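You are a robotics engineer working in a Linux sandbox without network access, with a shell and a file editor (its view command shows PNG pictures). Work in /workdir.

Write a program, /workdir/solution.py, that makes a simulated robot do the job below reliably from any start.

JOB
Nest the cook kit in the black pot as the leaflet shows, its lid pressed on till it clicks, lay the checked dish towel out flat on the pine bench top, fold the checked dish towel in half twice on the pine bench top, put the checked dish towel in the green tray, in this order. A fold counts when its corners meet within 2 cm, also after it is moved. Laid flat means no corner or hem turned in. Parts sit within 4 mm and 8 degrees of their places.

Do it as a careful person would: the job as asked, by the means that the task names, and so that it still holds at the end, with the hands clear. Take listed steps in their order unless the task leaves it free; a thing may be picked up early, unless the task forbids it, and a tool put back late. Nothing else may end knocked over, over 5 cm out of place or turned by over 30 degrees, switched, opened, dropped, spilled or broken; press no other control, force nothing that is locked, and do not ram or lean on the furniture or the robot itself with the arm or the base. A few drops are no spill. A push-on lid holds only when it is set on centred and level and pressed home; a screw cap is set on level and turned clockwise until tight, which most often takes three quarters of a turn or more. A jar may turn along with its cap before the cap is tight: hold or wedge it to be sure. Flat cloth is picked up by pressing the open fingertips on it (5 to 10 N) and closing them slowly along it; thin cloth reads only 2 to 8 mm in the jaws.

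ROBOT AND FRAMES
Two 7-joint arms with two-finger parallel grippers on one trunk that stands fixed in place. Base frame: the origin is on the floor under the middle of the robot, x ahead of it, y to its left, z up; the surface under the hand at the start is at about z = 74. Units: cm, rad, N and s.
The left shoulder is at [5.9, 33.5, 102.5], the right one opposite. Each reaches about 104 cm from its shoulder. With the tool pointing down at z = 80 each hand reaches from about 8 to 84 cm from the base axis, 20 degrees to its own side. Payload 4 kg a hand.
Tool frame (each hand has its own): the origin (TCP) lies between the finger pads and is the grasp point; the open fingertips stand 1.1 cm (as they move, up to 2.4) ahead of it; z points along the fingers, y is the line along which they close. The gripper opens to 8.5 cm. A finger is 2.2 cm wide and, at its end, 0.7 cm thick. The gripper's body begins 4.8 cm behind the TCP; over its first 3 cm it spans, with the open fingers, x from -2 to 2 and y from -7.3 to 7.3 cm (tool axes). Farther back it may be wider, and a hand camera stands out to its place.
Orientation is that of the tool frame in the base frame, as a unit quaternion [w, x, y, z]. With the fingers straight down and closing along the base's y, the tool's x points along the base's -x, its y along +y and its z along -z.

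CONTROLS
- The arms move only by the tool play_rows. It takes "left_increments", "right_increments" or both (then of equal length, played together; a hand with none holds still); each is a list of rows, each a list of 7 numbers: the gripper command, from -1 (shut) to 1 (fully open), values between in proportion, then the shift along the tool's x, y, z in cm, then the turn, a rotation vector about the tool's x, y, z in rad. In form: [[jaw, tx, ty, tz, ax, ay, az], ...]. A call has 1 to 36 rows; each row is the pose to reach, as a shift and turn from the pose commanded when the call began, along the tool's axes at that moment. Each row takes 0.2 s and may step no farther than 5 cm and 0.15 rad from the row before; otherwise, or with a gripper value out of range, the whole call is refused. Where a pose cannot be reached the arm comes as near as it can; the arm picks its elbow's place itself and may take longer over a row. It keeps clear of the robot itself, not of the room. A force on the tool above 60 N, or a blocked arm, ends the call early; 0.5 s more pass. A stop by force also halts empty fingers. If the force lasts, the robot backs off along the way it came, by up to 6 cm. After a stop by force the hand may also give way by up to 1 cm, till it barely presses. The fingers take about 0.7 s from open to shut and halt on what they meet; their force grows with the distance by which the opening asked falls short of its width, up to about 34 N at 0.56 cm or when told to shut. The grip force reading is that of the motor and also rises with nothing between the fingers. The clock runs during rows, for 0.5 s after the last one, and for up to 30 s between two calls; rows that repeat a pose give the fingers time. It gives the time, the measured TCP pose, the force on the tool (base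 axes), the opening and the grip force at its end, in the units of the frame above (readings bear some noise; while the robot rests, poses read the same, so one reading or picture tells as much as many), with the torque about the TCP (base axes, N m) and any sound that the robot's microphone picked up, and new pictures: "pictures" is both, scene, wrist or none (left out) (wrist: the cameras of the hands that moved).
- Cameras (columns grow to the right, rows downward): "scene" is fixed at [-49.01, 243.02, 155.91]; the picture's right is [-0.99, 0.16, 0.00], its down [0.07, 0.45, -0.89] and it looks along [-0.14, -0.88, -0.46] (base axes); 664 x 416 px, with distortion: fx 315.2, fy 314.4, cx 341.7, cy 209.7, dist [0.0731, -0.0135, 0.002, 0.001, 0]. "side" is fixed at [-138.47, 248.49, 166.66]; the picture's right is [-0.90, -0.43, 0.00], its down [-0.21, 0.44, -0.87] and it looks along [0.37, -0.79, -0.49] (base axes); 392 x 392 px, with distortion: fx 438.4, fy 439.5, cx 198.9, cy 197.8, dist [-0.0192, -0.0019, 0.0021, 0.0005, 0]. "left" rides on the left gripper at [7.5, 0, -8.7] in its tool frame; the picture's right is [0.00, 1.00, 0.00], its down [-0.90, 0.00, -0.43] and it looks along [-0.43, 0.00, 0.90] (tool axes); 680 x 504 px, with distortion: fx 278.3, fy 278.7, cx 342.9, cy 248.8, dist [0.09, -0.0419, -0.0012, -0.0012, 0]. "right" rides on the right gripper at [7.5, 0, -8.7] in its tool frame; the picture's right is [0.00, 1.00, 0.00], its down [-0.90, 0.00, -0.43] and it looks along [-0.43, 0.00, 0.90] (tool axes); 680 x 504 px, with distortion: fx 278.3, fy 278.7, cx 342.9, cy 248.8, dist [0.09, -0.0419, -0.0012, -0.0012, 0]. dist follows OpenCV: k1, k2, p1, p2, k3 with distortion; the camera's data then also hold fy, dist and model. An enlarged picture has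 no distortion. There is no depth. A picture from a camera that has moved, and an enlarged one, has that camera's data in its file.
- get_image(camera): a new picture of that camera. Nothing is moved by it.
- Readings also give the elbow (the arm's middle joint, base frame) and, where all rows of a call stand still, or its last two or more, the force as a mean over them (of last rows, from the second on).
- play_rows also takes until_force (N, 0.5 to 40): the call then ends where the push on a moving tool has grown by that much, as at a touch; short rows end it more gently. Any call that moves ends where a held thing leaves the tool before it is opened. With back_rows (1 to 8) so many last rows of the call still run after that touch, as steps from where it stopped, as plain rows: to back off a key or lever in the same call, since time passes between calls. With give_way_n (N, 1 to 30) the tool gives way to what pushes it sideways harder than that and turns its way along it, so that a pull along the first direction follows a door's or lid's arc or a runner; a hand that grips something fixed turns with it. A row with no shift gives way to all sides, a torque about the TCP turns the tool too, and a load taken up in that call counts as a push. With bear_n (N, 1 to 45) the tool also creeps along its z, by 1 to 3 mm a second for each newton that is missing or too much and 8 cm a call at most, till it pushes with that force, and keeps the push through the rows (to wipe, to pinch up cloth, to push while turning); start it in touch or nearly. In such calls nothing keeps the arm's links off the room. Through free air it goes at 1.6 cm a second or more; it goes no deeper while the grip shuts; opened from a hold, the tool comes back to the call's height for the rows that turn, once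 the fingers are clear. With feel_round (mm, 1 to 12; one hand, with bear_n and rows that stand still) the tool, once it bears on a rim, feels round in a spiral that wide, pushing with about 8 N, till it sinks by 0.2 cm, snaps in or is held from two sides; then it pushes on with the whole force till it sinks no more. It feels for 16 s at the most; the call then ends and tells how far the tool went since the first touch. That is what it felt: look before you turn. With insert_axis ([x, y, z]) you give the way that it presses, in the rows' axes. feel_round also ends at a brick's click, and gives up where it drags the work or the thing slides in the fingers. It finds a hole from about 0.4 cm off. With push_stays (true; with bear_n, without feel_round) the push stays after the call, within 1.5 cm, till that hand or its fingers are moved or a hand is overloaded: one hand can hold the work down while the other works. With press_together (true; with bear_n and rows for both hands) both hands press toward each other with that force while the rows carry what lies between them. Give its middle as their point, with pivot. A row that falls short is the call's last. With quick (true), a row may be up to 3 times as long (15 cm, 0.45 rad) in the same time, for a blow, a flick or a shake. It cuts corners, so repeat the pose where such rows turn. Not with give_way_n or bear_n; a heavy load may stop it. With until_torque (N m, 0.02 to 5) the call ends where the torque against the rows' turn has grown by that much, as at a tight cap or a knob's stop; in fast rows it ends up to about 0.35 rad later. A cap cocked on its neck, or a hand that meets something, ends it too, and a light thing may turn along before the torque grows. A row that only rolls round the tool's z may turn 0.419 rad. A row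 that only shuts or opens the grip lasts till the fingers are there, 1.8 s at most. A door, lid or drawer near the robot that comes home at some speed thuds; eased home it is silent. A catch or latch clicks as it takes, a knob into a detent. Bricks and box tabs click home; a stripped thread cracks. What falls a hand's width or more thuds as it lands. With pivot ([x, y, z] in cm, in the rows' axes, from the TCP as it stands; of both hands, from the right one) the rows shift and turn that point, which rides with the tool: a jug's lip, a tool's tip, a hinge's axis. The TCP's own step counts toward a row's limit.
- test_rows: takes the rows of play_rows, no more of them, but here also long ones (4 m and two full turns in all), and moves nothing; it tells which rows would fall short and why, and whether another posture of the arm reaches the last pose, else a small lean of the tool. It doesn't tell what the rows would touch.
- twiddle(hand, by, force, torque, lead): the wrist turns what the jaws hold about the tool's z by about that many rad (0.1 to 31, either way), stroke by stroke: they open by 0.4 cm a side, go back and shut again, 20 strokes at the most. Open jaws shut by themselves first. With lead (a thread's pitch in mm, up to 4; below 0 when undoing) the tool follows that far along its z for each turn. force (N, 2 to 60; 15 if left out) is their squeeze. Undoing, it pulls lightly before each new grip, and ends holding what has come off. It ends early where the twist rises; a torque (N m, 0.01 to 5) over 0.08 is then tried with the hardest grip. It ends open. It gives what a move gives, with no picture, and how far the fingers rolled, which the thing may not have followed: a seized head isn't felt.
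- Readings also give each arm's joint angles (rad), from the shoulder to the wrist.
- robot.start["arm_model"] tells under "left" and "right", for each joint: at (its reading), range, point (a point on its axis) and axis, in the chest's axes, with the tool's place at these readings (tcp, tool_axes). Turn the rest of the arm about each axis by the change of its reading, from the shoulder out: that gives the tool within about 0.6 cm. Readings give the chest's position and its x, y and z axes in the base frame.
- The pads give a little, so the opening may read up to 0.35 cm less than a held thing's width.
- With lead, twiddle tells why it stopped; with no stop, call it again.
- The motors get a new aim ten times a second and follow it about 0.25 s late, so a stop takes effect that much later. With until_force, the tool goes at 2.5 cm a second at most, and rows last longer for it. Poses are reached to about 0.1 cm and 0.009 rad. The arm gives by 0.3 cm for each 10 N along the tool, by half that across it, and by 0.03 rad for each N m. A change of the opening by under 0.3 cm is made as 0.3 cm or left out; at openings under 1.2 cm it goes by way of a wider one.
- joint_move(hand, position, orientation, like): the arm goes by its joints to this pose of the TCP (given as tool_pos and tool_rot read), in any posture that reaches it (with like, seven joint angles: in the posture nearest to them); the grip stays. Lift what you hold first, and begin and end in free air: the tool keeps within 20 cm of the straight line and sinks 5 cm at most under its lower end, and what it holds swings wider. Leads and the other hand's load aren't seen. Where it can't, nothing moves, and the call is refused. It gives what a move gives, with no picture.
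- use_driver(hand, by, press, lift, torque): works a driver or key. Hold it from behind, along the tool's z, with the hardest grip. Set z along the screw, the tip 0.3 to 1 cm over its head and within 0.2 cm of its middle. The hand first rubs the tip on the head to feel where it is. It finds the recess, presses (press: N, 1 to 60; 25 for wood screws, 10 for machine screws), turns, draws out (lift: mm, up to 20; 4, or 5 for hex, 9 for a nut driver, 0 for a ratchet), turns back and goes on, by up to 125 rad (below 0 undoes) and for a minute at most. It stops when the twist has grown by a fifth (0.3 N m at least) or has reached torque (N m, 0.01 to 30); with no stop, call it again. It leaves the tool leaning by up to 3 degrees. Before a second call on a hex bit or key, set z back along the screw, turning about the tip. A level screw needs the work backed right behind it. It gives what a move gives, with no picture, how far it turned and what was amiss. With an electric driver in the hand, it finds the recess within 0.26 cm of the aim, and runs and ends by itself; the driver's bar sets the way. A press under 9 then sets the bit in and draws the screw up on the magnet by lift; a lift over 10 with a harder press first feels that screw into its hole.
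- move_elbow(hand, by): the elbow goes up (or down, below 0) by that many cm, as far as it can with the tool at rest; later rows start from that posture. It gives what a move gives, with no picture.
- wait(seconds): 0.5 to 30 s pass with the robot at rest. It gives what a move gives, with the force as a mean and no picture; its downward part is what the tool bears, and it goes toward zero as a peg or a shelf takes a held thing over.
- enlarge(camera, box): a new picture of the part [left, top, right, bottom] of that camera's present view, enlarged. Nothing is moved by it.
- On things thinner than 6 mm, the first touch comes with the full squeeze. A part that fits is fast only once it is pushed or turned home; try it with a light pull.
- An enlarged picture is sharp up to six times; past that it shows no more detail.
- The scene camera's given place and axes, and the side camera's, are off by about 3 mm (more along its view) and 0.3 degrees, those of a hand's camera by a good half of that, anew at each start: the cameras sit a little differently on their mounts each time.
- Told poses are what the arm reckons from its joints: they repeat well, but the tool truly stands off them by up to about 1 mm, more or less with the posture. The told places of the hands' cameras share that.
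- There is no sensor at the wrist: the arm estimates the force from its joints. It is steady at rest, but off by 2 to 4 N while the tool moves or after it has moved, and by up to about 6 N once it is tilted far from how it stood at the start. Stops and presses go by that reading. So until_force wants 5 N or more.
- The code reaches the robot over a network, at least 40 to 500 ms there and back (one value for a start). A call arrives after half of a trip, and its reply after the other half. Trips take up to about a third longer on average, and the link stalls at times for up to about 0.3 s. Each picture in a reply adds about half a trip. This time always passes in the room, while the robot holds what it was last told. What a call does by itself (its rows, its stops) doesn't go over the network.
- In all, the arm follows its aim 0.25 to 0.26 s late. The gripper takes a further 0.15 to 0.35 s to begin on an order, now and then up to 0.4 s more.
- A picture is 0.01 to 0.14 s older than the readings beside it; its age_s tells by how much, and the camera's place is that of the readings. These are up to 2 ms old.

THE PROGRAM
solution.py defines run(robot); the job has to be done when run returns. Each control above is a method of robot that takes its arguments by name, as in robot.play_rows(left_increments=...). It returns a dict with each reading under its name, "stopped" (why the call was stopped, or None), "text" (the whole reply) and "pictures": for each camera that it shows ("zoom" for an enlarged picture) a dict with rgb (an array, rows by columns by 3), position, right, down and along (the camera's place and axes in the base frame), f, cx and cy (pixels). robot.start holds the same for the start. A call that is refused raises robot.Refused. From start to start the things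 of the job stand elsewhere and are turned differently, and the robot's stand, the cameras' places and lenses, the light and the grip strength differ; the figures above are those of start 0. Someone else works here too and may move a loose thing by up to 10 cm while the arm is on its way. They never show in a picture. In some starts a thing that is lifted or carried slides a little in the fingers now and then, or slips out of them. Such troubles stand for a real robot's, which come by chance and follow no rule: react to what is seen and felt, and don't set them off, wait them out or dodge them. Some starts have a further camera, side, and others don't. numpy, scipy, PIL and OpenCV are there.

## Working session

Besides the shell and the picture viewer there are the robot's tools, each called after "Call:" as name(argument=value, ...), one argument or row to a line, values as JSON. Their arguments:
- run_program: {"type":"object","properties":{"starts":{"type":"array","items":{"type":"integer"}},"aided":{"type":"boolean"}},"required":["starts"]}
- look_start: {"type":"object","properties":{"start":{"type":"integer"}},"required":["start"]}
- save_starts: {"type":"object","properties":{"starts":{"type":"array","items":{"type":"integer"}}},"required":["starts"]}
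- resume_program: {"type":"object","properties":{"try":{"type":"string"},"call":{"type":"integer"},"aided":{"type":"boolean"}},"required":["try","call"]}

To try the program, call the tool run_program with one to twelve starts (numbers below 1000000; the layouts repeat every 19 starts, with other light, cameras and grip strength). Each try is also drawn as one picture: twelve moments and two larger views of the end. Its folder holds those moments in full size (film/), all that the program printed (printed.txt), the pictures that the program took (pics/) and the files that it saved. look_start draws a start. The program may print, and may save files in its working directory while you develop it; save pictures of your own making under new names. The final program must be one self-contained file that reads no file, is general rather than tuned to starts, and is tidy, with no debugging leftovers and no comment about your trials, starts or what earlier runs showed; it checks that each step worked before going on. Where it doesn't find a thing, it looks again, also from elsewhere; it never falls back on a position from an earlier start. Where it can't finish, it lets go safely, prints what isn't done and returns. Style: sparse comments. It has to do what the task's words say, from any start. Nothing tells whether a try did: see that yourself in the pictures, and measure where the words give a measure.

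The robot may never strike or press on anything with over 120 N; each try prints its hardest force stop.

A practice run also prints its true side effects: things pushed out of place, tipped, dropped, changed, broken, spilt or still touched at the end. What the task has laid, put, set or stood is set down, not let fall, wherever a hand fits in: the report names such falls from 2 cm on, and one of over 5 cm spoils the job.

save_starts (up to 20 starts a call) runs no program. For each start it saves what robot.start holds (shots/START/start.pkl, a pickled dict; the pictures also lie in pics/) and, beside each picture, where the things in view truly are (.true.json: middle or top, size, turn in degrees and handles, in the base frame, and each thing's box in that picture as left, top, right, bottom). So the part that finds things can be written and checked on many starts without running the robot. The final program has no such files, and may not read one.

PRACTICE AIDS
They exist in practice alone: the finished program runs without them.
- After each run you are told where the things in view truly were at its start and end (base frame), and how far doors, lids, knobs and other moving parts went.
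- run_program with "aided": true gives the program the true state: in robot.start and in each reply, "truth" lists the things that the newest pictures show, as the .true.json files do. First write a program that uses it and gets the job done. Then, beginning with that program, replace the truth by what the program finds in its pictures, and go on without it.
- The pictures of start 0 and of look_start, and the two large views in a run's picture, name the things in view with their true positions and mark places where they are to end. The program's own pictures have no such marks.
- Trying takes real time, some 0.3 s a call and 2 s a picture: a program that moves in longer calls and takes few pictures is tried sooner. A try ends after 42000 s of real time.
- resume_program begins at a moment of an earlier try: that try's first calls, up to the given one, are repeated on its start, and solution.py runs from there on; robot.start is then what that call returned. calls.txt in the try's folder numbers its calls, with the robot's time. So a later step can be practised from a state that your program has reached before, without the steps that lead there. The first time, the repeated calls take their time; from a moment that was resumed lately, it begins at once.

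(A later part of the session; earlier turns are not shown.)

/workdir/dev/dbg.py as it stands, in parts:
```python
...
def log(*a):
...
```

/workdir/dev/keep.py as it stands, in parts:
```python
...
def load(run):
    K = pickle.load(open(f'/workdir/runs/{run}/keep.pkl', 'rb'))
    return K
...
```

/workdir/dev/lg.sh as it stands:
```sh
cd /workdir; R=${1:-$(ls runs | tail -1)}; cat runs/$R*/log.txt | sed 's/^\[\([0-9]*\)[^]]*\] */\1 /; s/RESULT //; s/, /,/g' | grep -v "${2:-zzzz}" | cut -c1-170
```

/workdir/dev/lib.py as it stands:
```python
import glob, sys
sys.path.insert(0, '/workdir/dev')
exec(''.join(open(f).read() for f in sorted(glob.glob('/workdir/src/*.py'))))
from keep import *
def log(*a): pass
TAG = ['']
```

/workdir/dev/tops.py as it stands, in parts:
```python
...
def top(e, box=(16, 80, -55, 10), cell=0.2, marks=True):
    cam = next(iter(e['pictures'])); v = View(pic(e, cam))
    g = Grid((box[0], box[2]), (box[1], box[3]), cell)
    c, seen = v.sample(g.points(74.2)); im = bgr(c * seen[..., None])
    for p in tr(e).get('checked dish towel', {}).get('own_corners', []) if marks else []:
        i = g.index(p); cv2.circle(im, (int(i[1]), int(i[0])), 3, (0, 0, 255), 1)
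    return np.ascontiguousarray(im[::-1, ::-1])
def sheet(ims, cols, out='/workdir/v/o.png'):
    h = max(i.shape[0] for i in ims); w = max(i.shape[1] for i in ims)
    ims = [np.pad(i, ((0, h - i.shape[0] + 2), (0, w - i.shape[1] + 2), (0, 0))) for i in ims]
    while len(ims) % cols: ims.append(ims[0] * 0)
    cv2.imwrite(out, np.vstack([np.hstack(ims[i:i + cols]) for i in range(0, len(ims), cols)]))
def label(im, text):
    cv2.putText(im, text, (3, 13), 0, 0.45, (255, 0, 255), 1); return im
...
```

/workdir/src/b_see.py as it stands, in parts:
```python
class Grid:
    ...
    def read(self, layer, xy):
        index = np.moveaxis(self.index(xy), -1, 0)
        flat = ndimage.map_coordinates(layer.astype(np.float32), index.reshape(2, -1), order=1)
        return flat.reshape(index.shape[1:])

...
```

View /workdir/v/o.png

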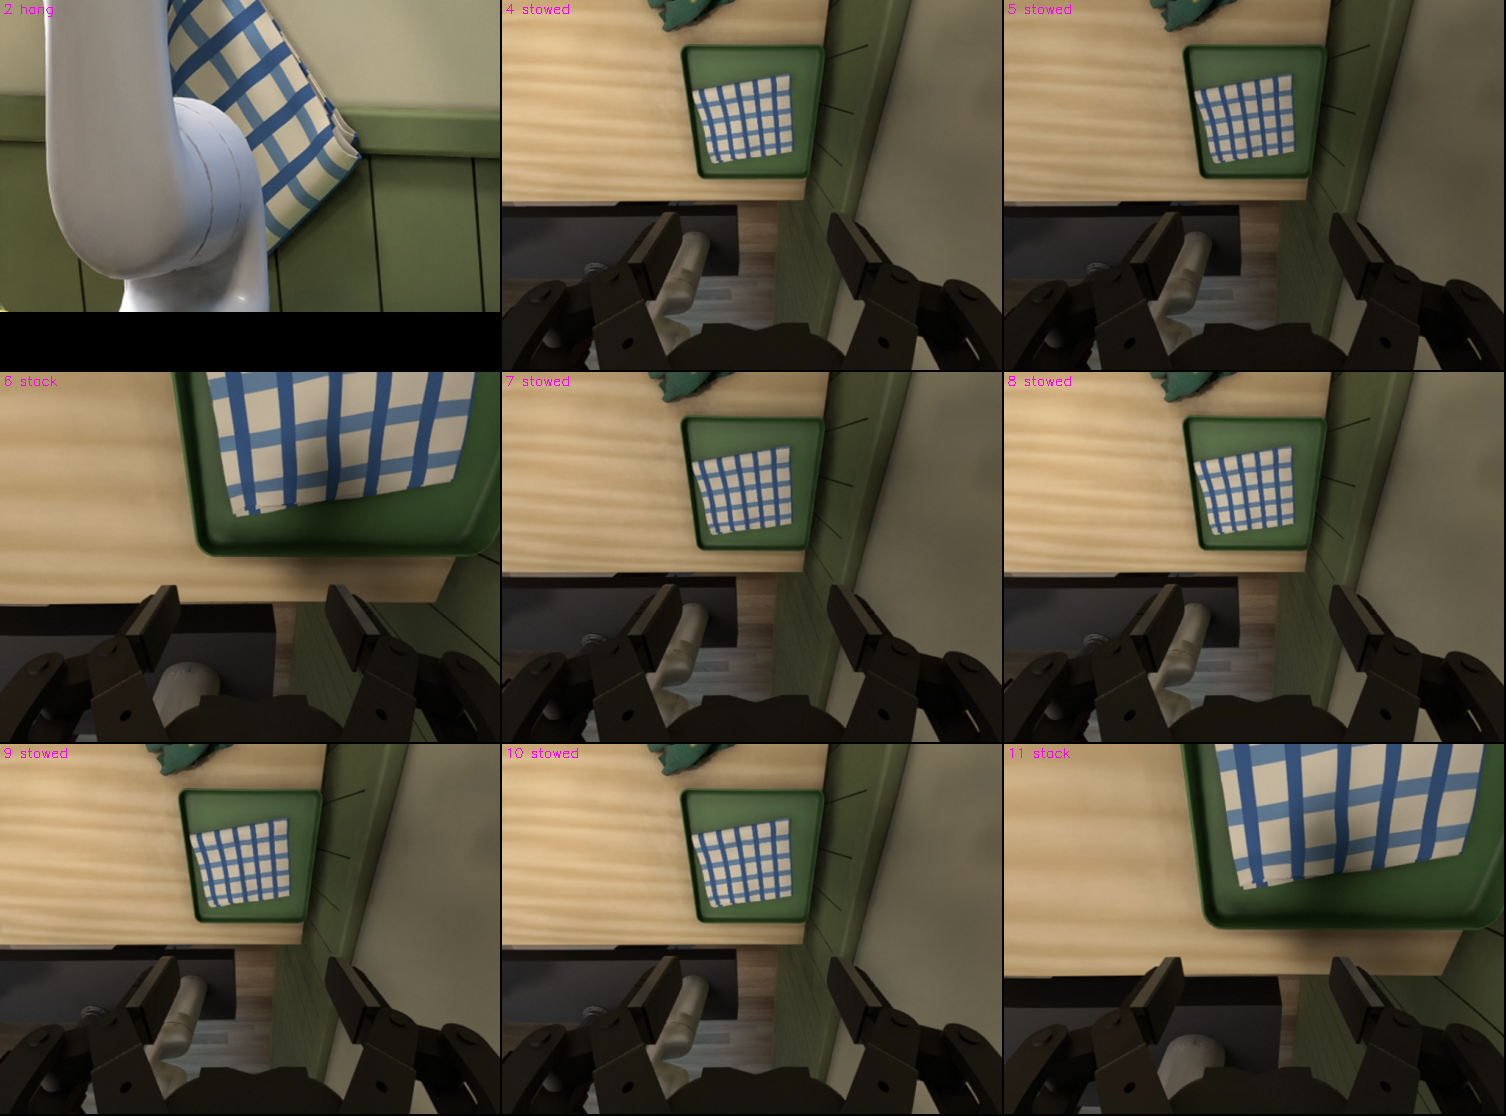

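```bash
cd /workdir && cat dev/f2.py; python3 dev/f2.py 111; cat runs/111_*/log.txt | grep -i "fold1\|juts\|aim back\|RESULT flat" | sed 's/^\[\([0-9]*\)[^]]*\] */\1 /; s/RESULT //; s/, /,/g' | cut -c1-150
```

```text
import re, sys, glob, ast, numpy as np
for f in sorted(glob.glob('/workdir/runs/%s*/log.txt' % sys.argv[1])):
    for l in open(f):
        if 'bottom-top' in l: f1 = l.split('bottom-top')[1].strip().replace(', ', ',')
        if 'corner grip' in l: g = ' '.join(l.split('grip')[1].split()[:2])
        if 'RESULT rest' in l: jut = l.split(']')[2].split()[0]
        if 'RESULT aim [' in l: tip = np.array(ast.literal_eval(l.split('aim ')[1].split(']')[0] + ']'))
        for tag in ('released', 'checked'):
            if 'RESULT %s max' % tag in l:
                C = np.array(ast.literal_eval(re.search(r'\[\[.*\]\]', l).group(0))) + ast.literal_eval(re.search(r'at (\[.*\])', l).group(1))
                if abs(C[0, 1] - tip[1]) < 10:
                    C[:, :2] -= tip
                    if tag == 'released': print(f[-11:-8], 'call', l.split()[0][1:], f1, 'grip', g, 'jut', jut)
                    print('    ', tag[:3], ' '.join('(%4.1f %4.1f %3.1f)' % tuple(c) for c in C))
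136 call 350 L [-0.5,0.9,-0.1] R [-0.7,1.1,-0.2] grip 1.02 0.28 jut 0.69
     rel ( 1.1 -2.3 0.3) ( 0.3  0.5 1.0) ( 0.7 -0.3 0.1) ( 0.7 -0.5 0.6)
     che ( 1.0 -2.4 0.1) ( 0.2  0.4 0.5) ( 0.6 -0.3 0.1) ( 0.6 -0.6 0.2)
136 call 638 L [-1.1,1.0,-0.7] R [-0.5,2.2,-0.7] grip 1.32 0.28 jut 1.14
     rel ( 1.0 -2.1 0.8) ( 0.9  1.5 1.3) ( 0.7 -0.4 0.1) ( 2.1 -0.2 1.0)
     che ( 1.0 -2.3 0.6) ( 0.3  1.0 0.7) ( 0.6 -0.4 0.1) ( 2.1 -0.1 0.7)
137 call 406 L [0.3,0.2,-0.6] R [0.2,0.1,-0.7] grip 0.53 0.24 jut -0.08
     rel ( 0.3 -0.9 1.3) ( 0.1 -0.2 0.1) (-0.1 -0.2 0.9) ( 0.2 -1.0 0.8)
     che ( 0.1 -1.5 0.8) ( 0.1 -0.2 0.1) (-0.1 -0.2 0.5) ( 0.3 -1.8 0.1)
138 call 471 L [0.4,1.5,-1.9] R [0.1,0.1,-0.9] grip 0.93 0.29 jut 0.09
     rel (-0.0  0.3 0.9) ( 1.0  0.4 0.8) ( 1.3  0.1 2.0) ( 0.1  0.4 0.1)
     che (-0.0  0.2 0.7) ( 0.9  0.3 0.6) ( 1.1  0.0 1.5) ( 0.1  0.3 0.1)
139 call 582 L [0.4,0.5,-0.4] R [0.1,0.2,-0.2] grip 0.88 0.27 jut -0.18
     rel (-0.1 -0.8 1.0) ( 0.2 -0.7 1.3) ( 0.4 -0.9 2.1) ( 0.0 -0.7 0.3)
     che (-0.2 -0.9 0.3) (-0.4 -1.7 0.1) (-0.4 -1.7 1.0) (-0.1 -0.7 0.1)
140 call 274 L [0.1,0.3,-0.1] R [0.7,-0.2,-0.6] grip 1.09 0.25 jut -0.01
     rel (-0.0 -0.0 0.4) ( 0.3  0.2 0.5) ( 0.3  0.3 0.7) ( 0.7 -0.4 0.1)
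     che (-0.0 -0.0 0.3) ( 0.3  0.2 0.5) ( 0.3  0.3 0.7) ( 0.7 -0.4 0.1)
140 call 674 L [0.4,-0.5,-0.6] R [0.0,-0.6,-0.3] grip 1.33 0.28 jut 0.42
     rel ( 0.5 -0.2 0.1) ( 1.2  0.4 2.0) ( 1.5 -1.1 1.5) ( 0.4  0.4 0.3)
     che ( 0.5 -0.2 0.1) ( 0.0 -0.7 0.9) ( 1.3 -1.5 0.7) ( 0.1  0.5 0.2)
141 call 296 L [0.1,0.0,-0.5] R [1.0,-1.3,-0.5] grip 1.13 0.24 jut 0.19
     rel ( 0.2 -0.4 1.2) ( 0.4 -0.4 1.3) ( 0.4 -0.4 1.5) ( 0.6 -0.9 0.1)
     che ( 0.1 -0.4 0.7) ( 0.2  0.1 0.7) ( 0.1 -0.6 0.9) ( 0.6 -0.8 0.1)
141 call 530 L [0.8,-0.4,-2.0] R [1.4,-1.8,-1.0] grip 1.10 0.28 jut 0.09
     rel ( 1.1  1.1 2.4) ( 1.0  0.1 0.1) ( 0.4  0.5 1.3) ( 0.6  0.2 1.5)
     che ( 0.9  0.7 1.9) ( 1.0  0.1 0.1) ( 0.3  0.4 0.9) ( 0.5  0.1 1.0)
143 call 355 L [-0.1,-0.2,-0.2] R [0.7,-0.8,-0.4] grip 1.12 0.77 jut 0.47
     rel ( 0.4 -0.4 0.1) (18.5 20.2 0.3) ( 1.3 -0.9 1.5) (-0.1  0.5 0.6)
143 call 528 L [-0.1,-0.6,0.0] R [-0.2,-0.2,-1.8] grip 0.90 0.32 jut -0.03
     rel ( 0.2 -0.4 1.2) ( 0.1  0.6 0.1) (-0.0  0.4 1.1) ( 0.1 -0.3 1.1)
     che ( 0.1 -0.5 0.9) (-0.0  0.6 0.1) (-0.2  0.3 0.8) (-0.0 -0.4 0.8)
144 call 484 L [-0.1,-0.3,-0.8] R [-0.3,0.6,-0.1] grip 1.35 0.29 jut 0.19
     rel ( 1.2 -0.8 1.2) ( 0.5  0.6 0.1) ( 0.8 -0.1 0.2) ( 0.8  0.2 1.2)
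     che ( 1.0 -0.9 0.5) ( 0.3  0.6 0.1) ( 0.7 -0.1 0.1) ( 0.7  0.2 0.7)
145 call 271 L [0.1,-0.1,-0.1] R [0.5,0.0,-0.6] grip 1.08 0.25 jut 0.09
     rel ( 0.0 -0.0 0.5) ( 0.4 -1.9 0.7) ( 0.2  0.1 0.9) ( 0.5 -0.2 0.0)
     che (-0.1 -0.0 0.5) ( 0.4 -1.9 0.7) ( 0.2  0.1 0.8) ( 0.5 -0.2 0.1)
146 call 352 L [-0.3,0.2,-0.5] R [0.7,-0.2,-0.4] grip 1.09 0.25 jut -0.06
     rel (-0.3  0.5 0.5) ( 0.0 -1.9 1.1) (-0.4 -0.8 1.2) ( 0.2  0.1 0.1)
     che (-0.3  0.5 0.5) ( 0.0 -1.9 1.1) (-0.5 -0.8 1.0) ( 0.1  0.1 0.1)
147 call 421 L [-0.6,1.3,-1.2] R [0.0,0.5,-0.8] grip 0.84 0.29 jut -0.03
     rel ( 0.3  0.1 0.6) ( 0.8  0.4 0.8) ( 0.4  0.2 1.6) ( 0.4  0.6 0.1)
     che ( 0.3  0.1 0.4) ( 0.6  0.3 0.5) ( 0.2  0.1 1.0) ( 0.4  0.6 0.0)
300 flat shear 0.50 diag [55.84,55.21]
319 aim back [0.12,0.19]
335 fold1 bottom-top L [-0.5,0.9,-0.1] R [-0.7,1.1,-0.2]
335 juts [-0.11,-0.03,0.29]
601 flat shear 1.55 diag [55.47,53.54]
608 aim back [-0.19,0.49]
623 fold1 bottom-top L [-1.1,1.0,-0.7] R [-0.5,2.2,-0.7]
623 juts [-0.08,0.59,0.04]
357 flat shear -0.22 diag [55.67,55.95]
376 aim back [0.15,-0.02]
391 fold1 bottom-top L [0.3,0.2,-0.6] R [0.2,0.1,-0.7]
391 juts [0.02,-0.13,-0.06]
421 flat shear 2.08 diag [55.9,53.29]
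440 aim back [0.16,-0.58]
456 fold1 bottom-top L [0.4,1.5,-1.9] R [0.1,0.1,-0.9]
456 juts [0.22,-0.06,-0.11]
534 flat shear -0.25 diag [55.82,56.14]
553 aim back [-0.01,-0.16]
567 fold1 bottom-top L [0.4,0.5,-0.4] R [0.1,0.2,-0.2]
567 juts [0.14,-0.16,0.09]
225 flat shear -0.22 diag [55.43,55.71]
244 aim back [-0.18,-0.09]
259 fold1 bottom-top L [0.1,0.3,-0.1] R [0.7,-0.2,-0.6]
259 juts [-0.11,0.07,-0.01]
637 flat shear 0.49 diag [55.47,54.85]
644 aim back [-0.3,0.02]
659 fold1 bottom-top L [0.4,-0.5,-0.6] R [0.0,-0.6,-0.3]
659 juts [-0.01,0.44,-0.01]
246 flat shear -0.44 diag [55.17,55.73]
265 aim back [-0.03,-0.09]
281 fold1 bottom-top L [0.1,0.0,-0.5] R [1.0,-1.3,-0.5]
281 juts [0.07,-0.36,-0.03]
493 flat shear -1.39 diag [53.98,55.74]
500 aim back [-0.27,0.07]
515 fold1 bottom-top L [0.8,-0.4,-2.0] R [1.4,-1.8,-1.0]
515 juts [0.07,-0.21,0.17]
306 flat shear -0.28 diag [55.57,55.91]
325 aim back [0.06,-0.23]
340 fold1 bottom-top L [-0.1,-0.2,-0.2] R [0.7,-0.8,-0.4]
340 juts [-0.06,0.54,0.09]
491 flat shear -0.08 diag [55.19,55.29]
498 aim back [0.0,-0.25]
513 fold1 bottom-top L [-0.1,-0.6,0.0] R [-0.2,-0.2,-1.8]
513 juts [0.12,-0.06,-0.01]
434 flat shear -0.48 diag [55.22,55.84]
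453 aim back [0.28,0.17]
469 fold1 bottom-top L [-0.1,-0.3,-0.8] R [-0.3,0.6,-0.1]
469 juts [0.07,0.14,0.04]
222 flat shear -0.18 diag [55.56,55.79]
241 aim back [-0.25,0.14]
256 fold1 bottom-top L [0.1,-0.1,-0.1] R [0.5,0.0,-0.6]
256 juts [-0.13,0.09,-0.01]
303 flat shear 0.64 diag [55.84,55.04]
322 aim back [0.26,0.09]
337 fold1 bottom-top L [-0.3,0.2,-0.5] R [0.7,-0.2,-0.4]
337 juts [-0.01,-0.01,0.04]
372 flat shear 0.95 diag [55.5,54.3]
391 aim back [-0.16,-0.04]
406 fold1 bottom-top L [-0.6,1.3,-1.2] R [0.0,0.5,-0.8]
406 juts [0.17,-0.11,-0.01]
```

```bash
cd /workdir && ls runs/111_start145 runs/111_start145/pics | head -30; ls runs/111_start145/pics | wc -l; sh dev/lg.sh 111_start145 | sed -n '/flat shear/,$p' | head -50; sed -n 255,285p runs/111_start145/calls.txt | cut -c1-200
```

```text
runs/111_start145:
calls.txt
film.png
log.txt
printed.txt
solution.py
0
222 flat shear -0.18 diag [55.56,55.79]
227 shift [-0.08,0.12] 0.99
235 shift [-0.12,-0.08] 0.99
238 mounts [0.09,0.09,-0.3] [-0.07,0.03,-0.0]
240 shift [0.04,0.13] 0.99
241 shift [-0.04,-0.12] 0.98
241 aim back [-0.25,0.14]
246 pinched l 0.25/24 r 0.25/23
256 fold1 bottom-top L [0.1,-0.1,-0.1] R [0.5,0.0,-0.6]
256 juts [-0.13,0.09,-0.01]
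259 corner grip 1.08 0.25 23.80 [21.21,-0.89,125.0]
262 rest [2.0,4.0] 0.09 [1.2,1.8]
262 aim [31.08,-21.97] [0.99,-0.14]
271 released max 2.0 [[-0.3,0.5,-0.0],[0.1,-1.4,0.2],[-0.1,0.6,0.4],[0.2,0.3,-0.5]] at [31.4,-22.5,0.5] top 1.9
277 quartered towel 31,-22,0.5 32,-24,0.7 31,-22,0.8 32,-22,0.1 0.26 top 2.0 sides 0.7 2.0 2.0 0.8
277 outline [18.08,21.83] [4.0,5.0] 20
277 loose [4.0,5.0] 20
279 loose [4.0,3.0] 10
279 fan [1.9,0.25] [-0.06,-0.04]
280 checked max 2.0 [[-0.4,0.5,-0.0],[0.1,-1.4,0.2],[-0.1,0.6,0.3],[0.2,0.3,-0.4]] at [31.4,-22.5,0.5] top 2.0
280 UPSET not quartered
287 state towel 31,-22,0.5 32,-24,0.7 31,-22,0.8 32,-22,0.1 0.26 top 2.0 sides 0.7 2.0 2.0 0.8
287 sees [4.0,5.0] 20
295 pinched l 0.76/5
296 pinched l 0.45/15
297 pinched l 0.53/5
298 pinched l 0.39/18
305 tip towel 42,26,7.6 40,25,6.2 40,24,10.7 44,27,7.7 0.09 top 23.6 sides 2.0 2.6 4.6 5.5
305 UPSET not in view
316 state towel 47,-2,0.1 45,-3,0.1 39,-4,0.7 48,-1,0.1 0.15 top 5.7 sides 1.5 2.6 6.3 10.2
316 sees [2.0,2.0] 3
324 pinched l 1.12/22
325 pinched l 0.73/15
326 pinched l 0.64/23
327 pinched l 0.73/14
335 tip towel 43,25,17.4 41,25,14.9 40,22,15.4 44,25,18.3 0.08 top 27.4 sides 1.2 3.2 2.4 5.4
335 UPSET not in view
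346 state towel 42,2,0.1 39,0,0.3 38,-4,0.3 45,2,0.1 0.15 top 7.7 sides 2.3 3.6 4.2 8.9
346 sees [3.0,2.0] 4
354 pinched l 0.59/6
355 pinched l 0.45/23
362 tip towel 42,25,19.6 41,25,16.0 38,25,18.2 43,23,9.3 0.10 top 26.1 sides 10.5 3.7 3.8 10.0
362 UPSET not in view
373 state towel 45,0,0.1 43,-3,0.1 39,-4,0.1 50,-2,0.5 0.15 top 7.0 sides 5.8 3.6 4.5 11.8
373 sees [3.0,3.0] 5
381 pinched l 0.76/21
382 pinched l 0.76/10
383 pinched l 0.67/19
384 pinched l 0.67/13
392 tip towel 40,20,15.8 39,22,15.9 37,24,16.6 46,25,2.5 0.11 top 25.7 sides 15.2 1.9 2.9 16.6
255 586.3 s play_rows
256 586.7 s get_image
257 590.4 s play_rows
258 594.8 s play_rows
259 599.1 s play_rows
260 604.2 s play_rows
261 605.3 s play_rows
262 605.7 s get_image
263 611.1 s play_rows
264 612.5 s play_rows
265 614.6 s play_rows
266 616.5 s play_rows
267 618.4 s play_rows
268 620.6 s play_rows
269 622.5 s play_rows
270 623.8 s play_rows
271 624.2 s get_image
272 628.4 s play_rows
273 631.4 s play_rows
274 633.1 s play_rows
275 638.2 s play_rows
276 640.5 s play_rows
277 640.9 s get_image
278 644.0 s play_rows
279 644.4 s get_image
280 645.1 s get_image
281 646.3 s play_rows
282 648.4 s play_rows
283 649.5 s play_rows
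284 654.0 s play_rows
285 656.1 s play_rowsls: cannot access 'runs/111_start145/pics': No such file or directory
ls: cannot access 'runs/111_start145/pics': No such file or directory
```

```bash
cd /workdir && python3 - <<'E'
import glob,re
for f in sorted(glob.glob('runs/111_*/log.txt')):
    out=[]; last=None
    for l in open(f):
        t=re.match(r'\[(\d+) (\d+)s',l); t=int(t.group(2)) if t else 0
        if 'pinched' in l: last=l.split('pinched')[1].split(); last=''.join(x.split('/')[0] for x in last)
        if 'tip towel' in l: out.append('['+last)
        if ' span ' in l: out.append('s%.0f]'%float(l.split()[-1]))
        if 'UPSET' in l: out.append('U:'+l.split('UPSET')[1].strip()[:14].replace(' ','_'))
        if 'RESULT lay' in l: w=l.split('RESULT lay')[1].split(); out.append('L%s%s(%s)'%(w[0],'+' if float(w[1])>0 else '-',w[2]))
        if 'RESULT flat' in l: out.append('FLAT@%d'%t)
        if 'kit ok' in l: out.append('kit@%d'%t)
        if 'RESULT checked' in l: out.append('chk'+l.split('max')[1].split()[0])
    print(f[-11:-8],' '.join(out))
E
```

```text
136 kit@194 [l0.32 s49] L0+(0.86) L1+(0.85) L0+(0.93) L1+(0.97) FLAT@631 chk2.9 U:not_quartered [l0.38 U:not_in_view [l0.35 U:not_in_view [l0.49 U:not_in_view [l0.59 U:not_in_view [l0.38 s34] [r0.28 s50] L0+(0.89) L1+(0.96) FLAT@1349 chk3.4 U:not_quartered [l0.35 U:not_in_view
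137 kit@231 [l0.28 s44] [r0.28 s49] L1+(0.42) [l0.32 s50] L1+(0.87) L0+(0.97) L1+(0.97) FLAT@876 chk1.7 chk3.4 U:not_in_the_tra [l0.36 s44] [r0.28 s50] L0+(0.90) L1+(0.98)
138 kit@211 [l0.35 s49] L1+(0.94) L0+(0.96) L1+(0.91) L1+(0.97) L0+(0.97) [l0.19 s50] L1+(0.89) L0+(0.99) FLAT@1005 chk1.7 chk2.7
139 kit@229 [l0.24 s49] L0+(0.97) L1+(0.94) L0+(0.97) L1+(0.94) L0+(0.97) [l0.20 U:stopped_in_row [l0.27 s44] [r0.32 s50] L0+(0.86) L1+(0.95) L0+(0.96) FLAT@1350 chk1.4 chk2.9 U:not_in_the_tra
140 kit@196 [l0.28 s50] L1+(0.96) FLAT@418 chk1.0 chk4.0 U:not_in_the_tra [l0.59 U:not_in_view [l0.59 U:not_in_view [l0.25 s50] U:no_free_corner [l0.25 s50] L0+(0.86) L0-(0.84) L1+(0.94) L0+(0.98) L1+(0.99) FLAT@1399 chk2.4 chk3.7 U:not_in_the_tra
141 kit@196 [l0.20 s46] L0+(0.71) L1+(0.98) FLAT@479 chk1.2 chk3.5 U:not_in_the_tra [l0.48 s45] [r0.24 s50] L0+(0.95) L1+(0.96) FLAT@1037 chk1.9 chk3.1 U:not_in_the_tra [l0.44 s40] [r0.40 s49] L0+(0.54) [l0.24 s49] L1+(0.95)
142 
143 kit@208 [l0.26 s44] [r0.29 s49] L1+(0.64) L0+(0.97) L1+(0.97) FLAT@669 U:not_quartered [l0.26 s50] L0+(0.84) L1+(0.96) L0+(0.98) FLAT@1164 chk1.4 chk2.8 U:not_in_the_tra [l0.32 s49] L0+(0.55)
144 kit@233 [l0.24 s50] L0+(0.97) L1+(0.91) L0+(0.92) L1+(0.99) L0+(0.98) [l0.24 s50] L0+(0.88) L1+(0.98) FLAT@965 chk1.7 chk2.4 U:not_in_the_tra [l0.24 s50] L1+(0.97) L0+(0.97) L1+(0.95)
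145 kit@230 [l0.31 s50] L1+(0.98) FLAT@496 chk2.0 U:not_quartered [l0.39 U:not_in_view [l0.73 U:not_in_view [l0.45 U:not_in_view [l0.67 U:not_in_view [l0.36 U:not_in_view [l0.36 U:not_in_view [l0.31 s42] [r0.28 s43] [l0.45 s47] U:stopped_in_row [l0.25 s35] [r0.31 s48] L1+(0.76)
146 kit@218 [l0.35 s50] L1+(0.92) L1-(0.94) L0+(0.96) L1+(1.00) FLAT@661 chk2.5 U:missed [l0.35 U:not_in_view [l0.55 U:not_in_view [l0.60 U:not_in_view [l0.68 U:not_in_view [l0.55 U:not_in_view [l0.33 U:not_in_view [l0.35 s35] [r0.40 s38] [l0.40 s41] L1+(0.65)
147 kit@221 [l0.29 s38] [r0.29 s41] [l0.32 s50] L1+(0.41) [l0.25 s50] L0+(0.86) L1+(0.94) L0+(0.98) FLAT@810 chk1.1 chk2.3 U:not_in_the_tra [l0.32 U:not_in_view [l0.68 U:not_in_view [l0.25 s39] [r0.47 s45] L0+(0.66) [l0.25 s50] L0+(0.97)
```

```bash
cd /workdir && cat dev/pick.py dev/tops.py; for r in 137 138 139; do grep -h "state towel\|faults\|RESULT lay" runs/111_start$r/log.txt | cut -c1-130; done
```

```text
"""pick.py cols width RUN:idx,idx ..."""
exec(open('/workdir/dev/tops.py').read().split("if __name__")[0])
w = int(sys.argv[2]); ims = []
for a in sys.argv[3:]:
    R, I = a.split(':'); K = load(R if 'start' in R else R.replace('_', '_start'))
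    for i in I.split(','):
        for j in ([int(i)] if i.lstrip('-').isdigit() else [j for j, e in enumerate(K) if e['tag'] == i]):
            if K[j]['pictures']:
                im = bgr(pic(K[j])); ims.append(label(cv2.resize(im, (w, im.shape[0] * w // im.shape[1]), interpolation=cv2.INTER_AREA), f'{R} {j} {K[j]["tag"]}'))
sheet(ims, int(sys.argv[1]))
"""Rectified views of a run's pictures: tops.py RUN [cols] [first] [last] [x0 x1 y0 y1]"""
import os
exec(open('/workdir/dev/lib.py').read())
def top(e, box=(16, 80, -55, 10), cell=0.2, marks=True):
    cam = next(iter(e['pictures'])); v = View(pic(e, cam))
    g = Grid((box[0], box[2]), (box[1], box[3]), cell)
    c, seen = v.sample(g.points(74.2)); im = bgr(c * seen[..., None])
    for p in tr(e).get('checked dish towel', {}).get('own_corners', []) if marks else []:
        i = g.index(p); cv2.circle(im, (int(i[1]), int(i[0])), 3, (0, 0, 255), 1)
    return np.ascontiguousarray(im[::-1, ::-1])
def sheet(ims, cols, out='/workdir/v/o.png'):
    h = max(i.shape[0] for i in ims); w = max(i.shape[1] for i in ims)
    ims = [np.pad(i, ((0, h - i.shape[0] + 2), (0, w - i.shape[1] + 2), (0, 0))) for i in ims]
    while len(ims) % cols: ims.append(ims[0] * 0)
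    cv2.imwrite(out, np.vstack([np.hstack(ims[i:i + cols]) for i in range(0, len(ims), cols)]))
def label(im, text):
    cv2.putText(im, text, (3, 13), 0, 0.45, (255, 0, 255), 1); return im
if __name__ == '__main__':
    A = sys.argv[1:]
    R = sorted(os.listdir('/workdir/runs'))[-1] if A[0] == '-' else A[0]
    K = load(R); lo, hi = (int(A[2]), int(A[3])) if len(A) > 3 else (0, 999)
    box = tuple(map(float, A[4:8])) if len(A) > 7 else (16, 80, -55, 10)
    cell = float(A[8]) if len(A) > 8 else 0.25
    sheet([label(top(e, box, cell), f'{i} {e["tag"]}') for i, e in enumerate(K) if lo <= i <= hi and e['tag']], int(A[1]))
[140 266s p36] state towel 54,-27,0.1 48,-18,0.1 61,-5,0.1 63,-14,0.7 0.17 top 6.7 sides 15.9 10.2 17.8 9.2
[220 496s p43] RESULT lay 1 1 0.42 top 3.6 39.8 30.5 27.3 32.6
[223 505s p44] state towel 69,-45,0.7 60,-16,0.1 36,-2,0.1 68,-5,0.1 0.42 top 3.6 sides 39.8 30.5 27.3 32.6
[274 640s p49] RESULT lay 1 1 0.87 top 2.7 41.7 27.7 43.0 35.8
[277 649s p50] state towel 66,-46,0.7 38,-47,0.1 32,-4,0.1 68,-5,0.2 0.87 top 2.7 sides 41.7 27.7 43.0 35.8
[277 649s p50]   faults 18 4 [0.13, 0.1, 0.43, 0.1]
[305 729s p52] RESULT lay 0 1.00 0.97 top 1.1 42.6 34.4 42.8 34.4
[308 738s p53] state towel 30,-42,0.1 29,-8,0.1 72,-4,0.7 73,-39,0.2 0.97 top 1.1 sides 42.6 34.4 42.8 34.4
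[308 738s p53]   faults 0 0 [0.19, 0.13, 0.11, 0.13]
[344 843s p55] RESULT lay 1 1.00 0.97 top 0.9 43.1 34.7 42.8 35.0
[347 852s p56] state towel 36,-0,0.1 71,-4,0.1 68,-47,0.9 33,-43,0.3 0.97 top 0.9 sides 43.1 34.7 42.8 35.0
[347 852s p56]   faults 0 0 [0.13, 0.1, 0.12, 0.1]
[356 876s p57] state towel 36,-0,0.1 71,-3,0.1 68,-46,0.9 32,-44,0.2 0.99 top 0.9 sides 43.4 35.1 43.2 35.2
[356 876s p57]   faults 0 0 [0.13, 0.1, 0.12, 0.1]
[503 1210s p81] state towel 58,-18,0.6 52,-32,0.2 50,-24,0.1 51,-11,0.6 0.23 top 7.6 sides 9.6 15.6 8.6 13.0
[582 1424s p88] RESULT lay 0 1 0.90 top 2.1 42.5 30.5 36.9 29.3
[585 1435s p89] state towel 72,-4,0.1 70,-34,0.1 34,-37,0.1 30,-8,0.3 0.90 top 2.1 sides 42.5 30.5 36.9 29.3
[585 1435s p89]   faults 22 6 [0.31, 0.37, 0.2, 0.12]
[613 1514s p91] RESULT lay 1 1.00 0.98 top 0.9 43.0 35.3 43.0 35.0
[141 243s p36] state towel 56,-27,0.1 53,-17,0.1 62,0,0.1 63,-17,0.6 0.19 top 7.1 sides 12.4 10.6 20.1 17.4
[202 403s p41] RESULT lay 1 1 0.94 top 1.9 36.8 34.1 42.8 35.0
[205 412s p42] state towel 63,-38,0.1 29,-40,0.1 32,3,0.1 66,-1,0.8 0.94 top 1.9 sides 36.8 34.1 42.8 35.0
[205 412s p42]   faults 9 3 [0.11, 0.37, 0.09, 0.11]
[235 502s p44] RESULT lay 0 1.00 0.96 top 2.3 40.1 34.9 43.2 33.6
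[238 510s p45] state towel 25,-36,0.1 22,-1,0.1 66,1,0.5 64,-32,0.1 0.96 top 2.3 sides 40.1 34.9 43.2 33.6
[238 510s p45]   faults 4 1 [0.37, 0.1, 0.11, 0.1]
[266 587s p47] RESULT lay 1 1.00 0.91 top 1.8 35.9 32.0 40.9 34.7
[269 595s p48] state towel 28,-5,0.1 60,-2,0.1 62,-43,0.6 28,-41,1.2 0.91 top 1.8 sides 35.9 32.0 40.9 34.7
[269 595s p48]   faults 19 6 [0.31, 0.1, 0.37, 0.14]
[288 649s p50] RESULT lay 1 1.00 0.97 top 1.4 42.4 34.0 40.7 35.0
[291 657s p51] state towel 30,3,0.3 64,-1,0.1 62,-42,0.6 28,-40,1.0 0.97 top 1.4 sides 42.4 34.0 40.7 35.0
[291 657s p51]   faults 1 0 [0.31, 0.1, 0.09, 0.13]
[311 716s p53] RESULT lay 0 1.00 0.97 top 1.4 42.9 33.7 41.2 34.8
[314 724s p54] state towel 66,2,0.7 66,-32,0.1 25,-36,0.5 23,-1,1.2 0.97 top 1.4 sides 42.9 33.7 41.2 34.8
[314 724s p54]   faults 4 1 [0.37, 0.09, 0.11, 0.11]
[376 886s p59] RESULT lay 1 1 0.89 top 2.4 42.1 26.8 43.0 34.2
[379 894s p60] state towel 59,-40,0.1 32,-41,1.4 29,2,0.5 63,2,1.1 0.89 top 2.4 sides 42.1 26.8 43.0 34.2
[379 894s p60]   faults 16 5 [0.1, 0.09, 0.37, 0.15]
[417 997s p62] RESULT lay 0 1.00 0.99 top 1.7 41.9 34.4 43.2 34.2
[420 1005s p63] state towel 25,-38,0.6 23,-4,1.4 66,0,0.7 67,-34,1.7 0.99 top 1.7 sides 41.9 34.4 43.2 34.2
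[420 1005s p63]   faults 0 0 [0.13, 0.1, 0.08, 0.11]
[146 262s p36] state towel 54,-30,0.1 48,-18,0.1 58,-6,0.1 48,-20,3.8 0.16 top 8.4 sides 11.6 13.0 15.1 17.5
[212 435s p41] RESULT lay 0 1 0.97 top 1.9 42.3 34.3 42.5 35.1
[215 445s p42] state towel 66,-36,1.9 68,-2,0.5 26,1,0.1 24,-34,0.1 0.97 top 1.9 sides 42.3 34.3 42.5 35.1
[215 445s p42]   faults 0 0 [0.11, 0.09, 0.17, 0.1]
[244 532s p44] RESULT lay 1 1.00 0.94 top 2.6 39.3 34.3 43.4 33.7
[247 542s p45] state towel 62,-2,1.8 28,-3,0.3 29,-46,0.1 63,-41,0.1 0.94 top 2.6 sides 39.3 34.3 43.4 33.7
[247 542s p45]   faults 13 4 [0.11, 0.09, 0.43, 0.13]
[275 626s p47] RESULT lay 0 1.00 0.97 top 1.7 43.0 35.4 40.1 35.6
[278 635s p48] state towel 67,-36,1.0 64,-0,0.3 24,-1,0.1 24,-37,0.2 0.97 top 1.7 sides 43.0 35.4 40.1 35.6
[278 635s p48]   faults 4 1 [0.11, 0.09, 0.37, 0.1]
[306 718s p50] RESULT lay 1 1.00 0.94 top 2.4 42.8 34.1 43.0 30.6
[309 725s p51] state towel 61,-1,1.0 28,-4,0.2 30,-47,0.1 60,-44,0.1 0.94 top 2.4 sides 42.8 34.1 43.0 30.6
[309 725s p51]   faults 6 1 [0.09, 0.1, 0.43, 0.15]
[338 808s p53] RESULT lay 0 1.00 0.97 top 1.5 42.5 35.0 41.2 35.5
[341 818s p54] state towel 67,-37,1.0 67,-2,0.1 26,1,0.1 24,-34,1.1 0.97 top 1.5 sides 42.5 35.0 41.2 35.5
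[341 818s p54]   faults 6 1 [0.12, 0.09, 0.18, 0.1]
[384 934s p58] state towel 42,-32,2.0 38,-34,0.2 43,-22,0.1 46,-14,0.1 0.18 top 6.9 sides 19.1 4.8 13.7 8.4
[459 1147s p65] RESULT lay 0 1 0.86 top 2.1 42.7 34.2 40.5 25.7
[462 1156s p66] state towel 66,-3,0.4 67,-37,0.2 27,-34,0.1 24,-8,0.1 0.86 top 2.1 sides 42.7 34.2 40.5 25.7
[462 1156s p66]   faults 30 9 [0.37, 0.49, 0.11, 0.1]
[498 1255s p68] RESULT lay 1 1.00 0.95 top 1.5 41.2 34.5 43.5 35.3
[501 1263s p69] state towel 61,-45,0.4 27,-43,0.2 30,0,0.1 65,-4,0.1 0.95 top 1.5 sides 41.2 34.5 43.5 35.3
[501 1263s p69]   faults 1 0 [0.09, 0.09, 0.31, 0.09]
[521 1321s p71] RESULT lay 0 1.00 0.96 top 1.6 41.9 34.9 43.6 34.7
[524 1329s p72] state towel 24,-39,0.2 23,-4,0.2 66,-3,0.5 66,-37,0.1 0.96 top 1.6 sides 41.9 34.9 43.6 34.7
[524 1329s p72]   faults 3 1 [0.2, 0.11, 0.09, 0.09]
[533 1350s p73] state towel 24,-39,0.2 22,-4,0.2 66,-2,0.5 67,-38,0.1 1.00 top 0.8 sides 43.1 35.4 43.6 35.3
[533 1350s p73]   faults 0 0 [0.1, 0.11, 0.09, 0.11]
```

```bash
cd /workdir && cat > dev/st2.py <<'E'
"""st2.py cols cell RUN:idx,idx ...  rectified top views"""
exec(open('/workdir/dev/tops.py').read().split("if __name__")[0])
ims = []
for a in sys.argv[3:]:
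    R, I = a.split(':'); K = load(R if 'start' in R else R.replace('_', '_start'))
    for i in I.split(','):
        for j in ([int(i)] if i.lstrip('-').isdigit() else [j for j, e in enumerate(K) if e['tag'] == i]):
            C = tr(K[j]).get('checked dish towel', {}).get('own_corners'); c = np.mean(C, 0) if C else (48, -20)
            ims.append(label(top(K[j], (c[0] - 26, c[0] + 26, c[1] - 26, c[1] + 26), float(sys.argv[2])), f'{R} {j}'))
sheet(ims, int(sys.argv[1]))
E
python3 dev/st2.py 4 0.12 111_138:42,45,48,51,54,60 111_139:45,48,51,54,69,72
```

```text
(no output)
```

View /workdir/v/o.png

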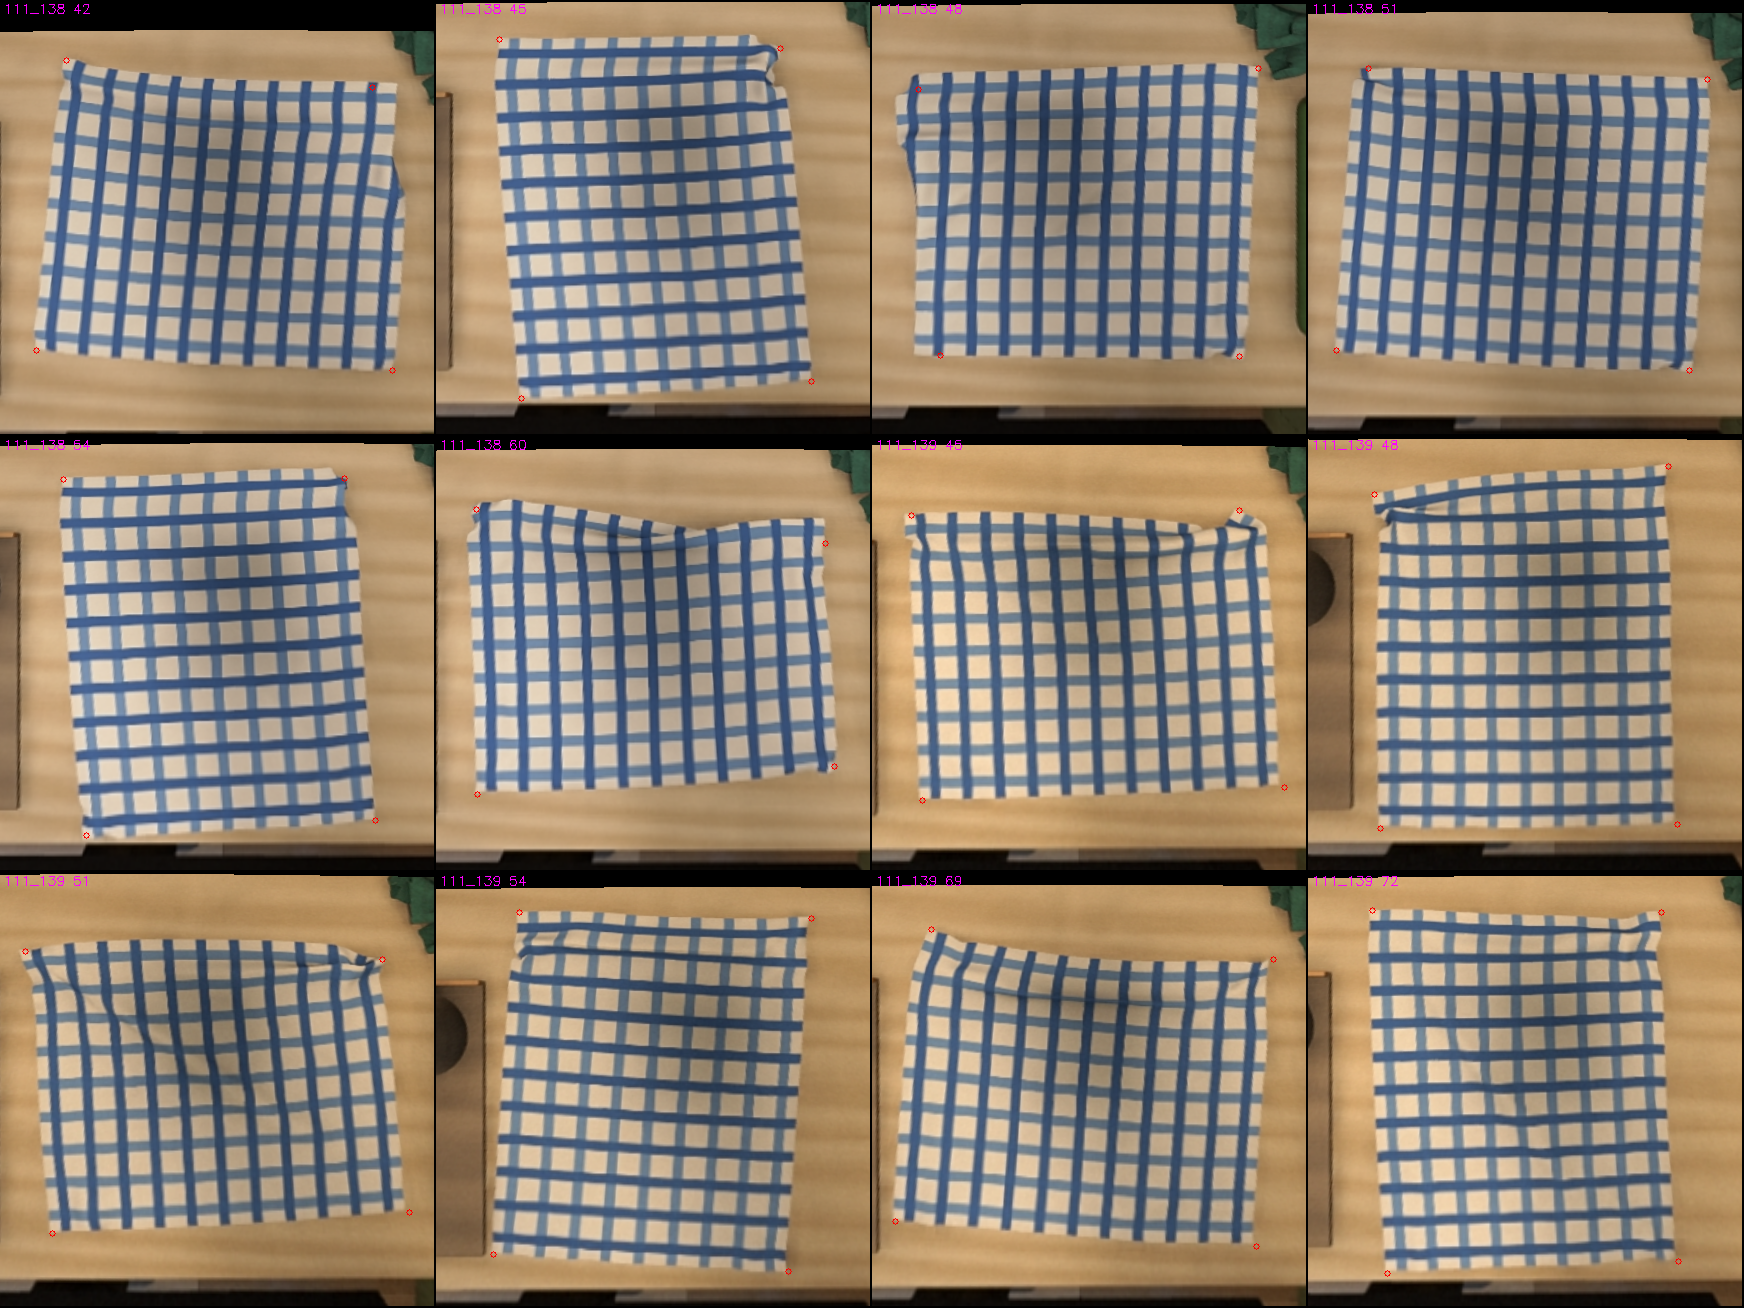

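```bash
cd /workdir && grep -h -B4 -A2 "UPSET stopped" runs/111_*/log.txt | cut -c1-230; echo; grep -h -B14 "UPSET missed" runs/111_*/log.txt | cut -c1-200; echo; grep -h '!!' runs/111_*/log.txt | sed 's/^\[[^]]*\]//' | cut -c1-90 | sed 's/[0-9.]\+/N/g' | sort | uniq -c | sort -rn | head -20
```

```text
[356 862s p56] tip towel 34,-21,0.2 29,-23,0.2 37,-11,0.2 38,10,23.7 0.30 top 23.7 sides 38.9 5.4 14.3 31.7
[363 879s p57]   pinched r 0.09/22
[371 902s p57]   pinched r 0.27/22
[373 910s p57]    !! stopped in row 17 (left hand): the held thing left the tool; the commanded pose is now the measured one
[373 910s p57] UPSET stopped in row 17 (left hand): the held thing left the tool; the commanded pose is now the measured one
[384 934s p58] state towel 42,-32,2.0 38,-34,0.2 43,-22,0.1 46,-14,0.1 0.18 top 6.9 sides 19.1 4.8 13.7 8.4
[384 934s p58]   sees [2.0, 3.0] 5
--
[533 1325s p81]   shift [-0.04, -0.04] 0.97
[538 1341s p81]   pinched l 0.25/5
[539 1343s p81]   pinched l 0.20/24
[541 1350s p81]    !! stopped in row 7 (left hand): the held thing left the tool; the commanded pose is now the measured one
[541 1350s p81] UPSET stopped in row 7 (left hand): the held thing left the tool; the commanded pose is now the measured one
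[552 1372s p82] state towel 50,-24,0.8 49,-18,0.3 44,-10,0.1 45,-2,0.1 0.20 top 6.0 sides 22.4 5.5 9.6 8.1
[552 1372s p82]   sees [2.0, 2.0] 4

[360 794s p62] RESULT fan [1.15, 0.2] [-0.0, -0.15]
[361 794s p62] RESULT checked max 2.5 [[-0.1, 1.0, -0.2], [0.2, -1.4, 0.4], [-0.3, -0.3, 0.3], [0.3, 0.6, -0.6]] at [25.5, -23.0, 0.7] top 1.6
[363 799s p63]   tray [44.59, -62.12] [28.71, 29.17] 0.50 true [44.5, -61.8, 74.4] -90.00
[366 808s p63]   rim 0.28 33.20
[371 816s p64]   tray [44.5, -53.6] [28.8, 28.6] 0.00 true [44.5, -53.5, 74.4] -90.00
[376 824s p65] stow towel 25,-22,0.5 26,-24,1.1 25,-23,1.0 26,-22,0.1 0.26 top 1.6 sides 0.7 2.5 1.2 1.4
[376 824s p65]   loose [4.0, 5.0] 20
[386 844s p66] stow towel 20,-8,0.0 18,-9,-0.8 19,-8,0.3 20,-8,-0.4 0.26 top 1.6 sides 0.6 2.5 1.6 1.4
[386 844s p66]   loose [4.0, 5.0] 20
[387 844s p66] RESULT slid max 2.5 [[0.9, 0.4, 0.2], [-1.2, -0.6, -0.6], [-0.4, 0.3, 0.5], [0.8, -0.1, -0.2]] at [19.0, -8.2, -0.2] top 1.6
[387 844s p66]   tip [18.93, -7.74] [18.8, -8.0] [0.09, -1.0]
[390 856s p66] RESULT corner grip 0.73 0.35 38.30 [20.4, -1.1, 125.88]
[395 873s p66] RESULT corner grip 0.43 0.35 37.70 [20.72, -2.5, 127.5]
[399 884s p66]    !! right hand out of reach, approached as far as the arm can: row 7 (row 7: the arm would meet the robot's body; short by 0.5 cm and 0.0 rad)
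[400 886s p66] UPSET missed

     11     !! heard: snap
      4     !! left hand out of reach, approached as far as the arm can: row N (row N: joint N at 
      2     !! stopped in row N (right hand): the force on the tool passed its limit at N N (the 
      2     !! stopped in row N (left hand): the held thing left the tool; the commanded pose is n
      2     !! left hand out of reach, approached as far as the arm can: row N (row N: the arm wou
      2     !! left hand out of reach, approached as far as the arm can: row N (row N: the arm w
      1     !! stopped in row N (right hand): the held thing left the tool; the commanded pose is 
      1     !! stopped in row N (left hand): the held thing left the tool; the commanded pose is 
      1     !! right hand out of reach, approached as far as the arm can: row N (row N: the arm wo
      1     !! right hand out of reach, approached as far as the arm can: row N (row N: joint N at
      1     !! heard: thud, thud
      1     !! heard: thud
```

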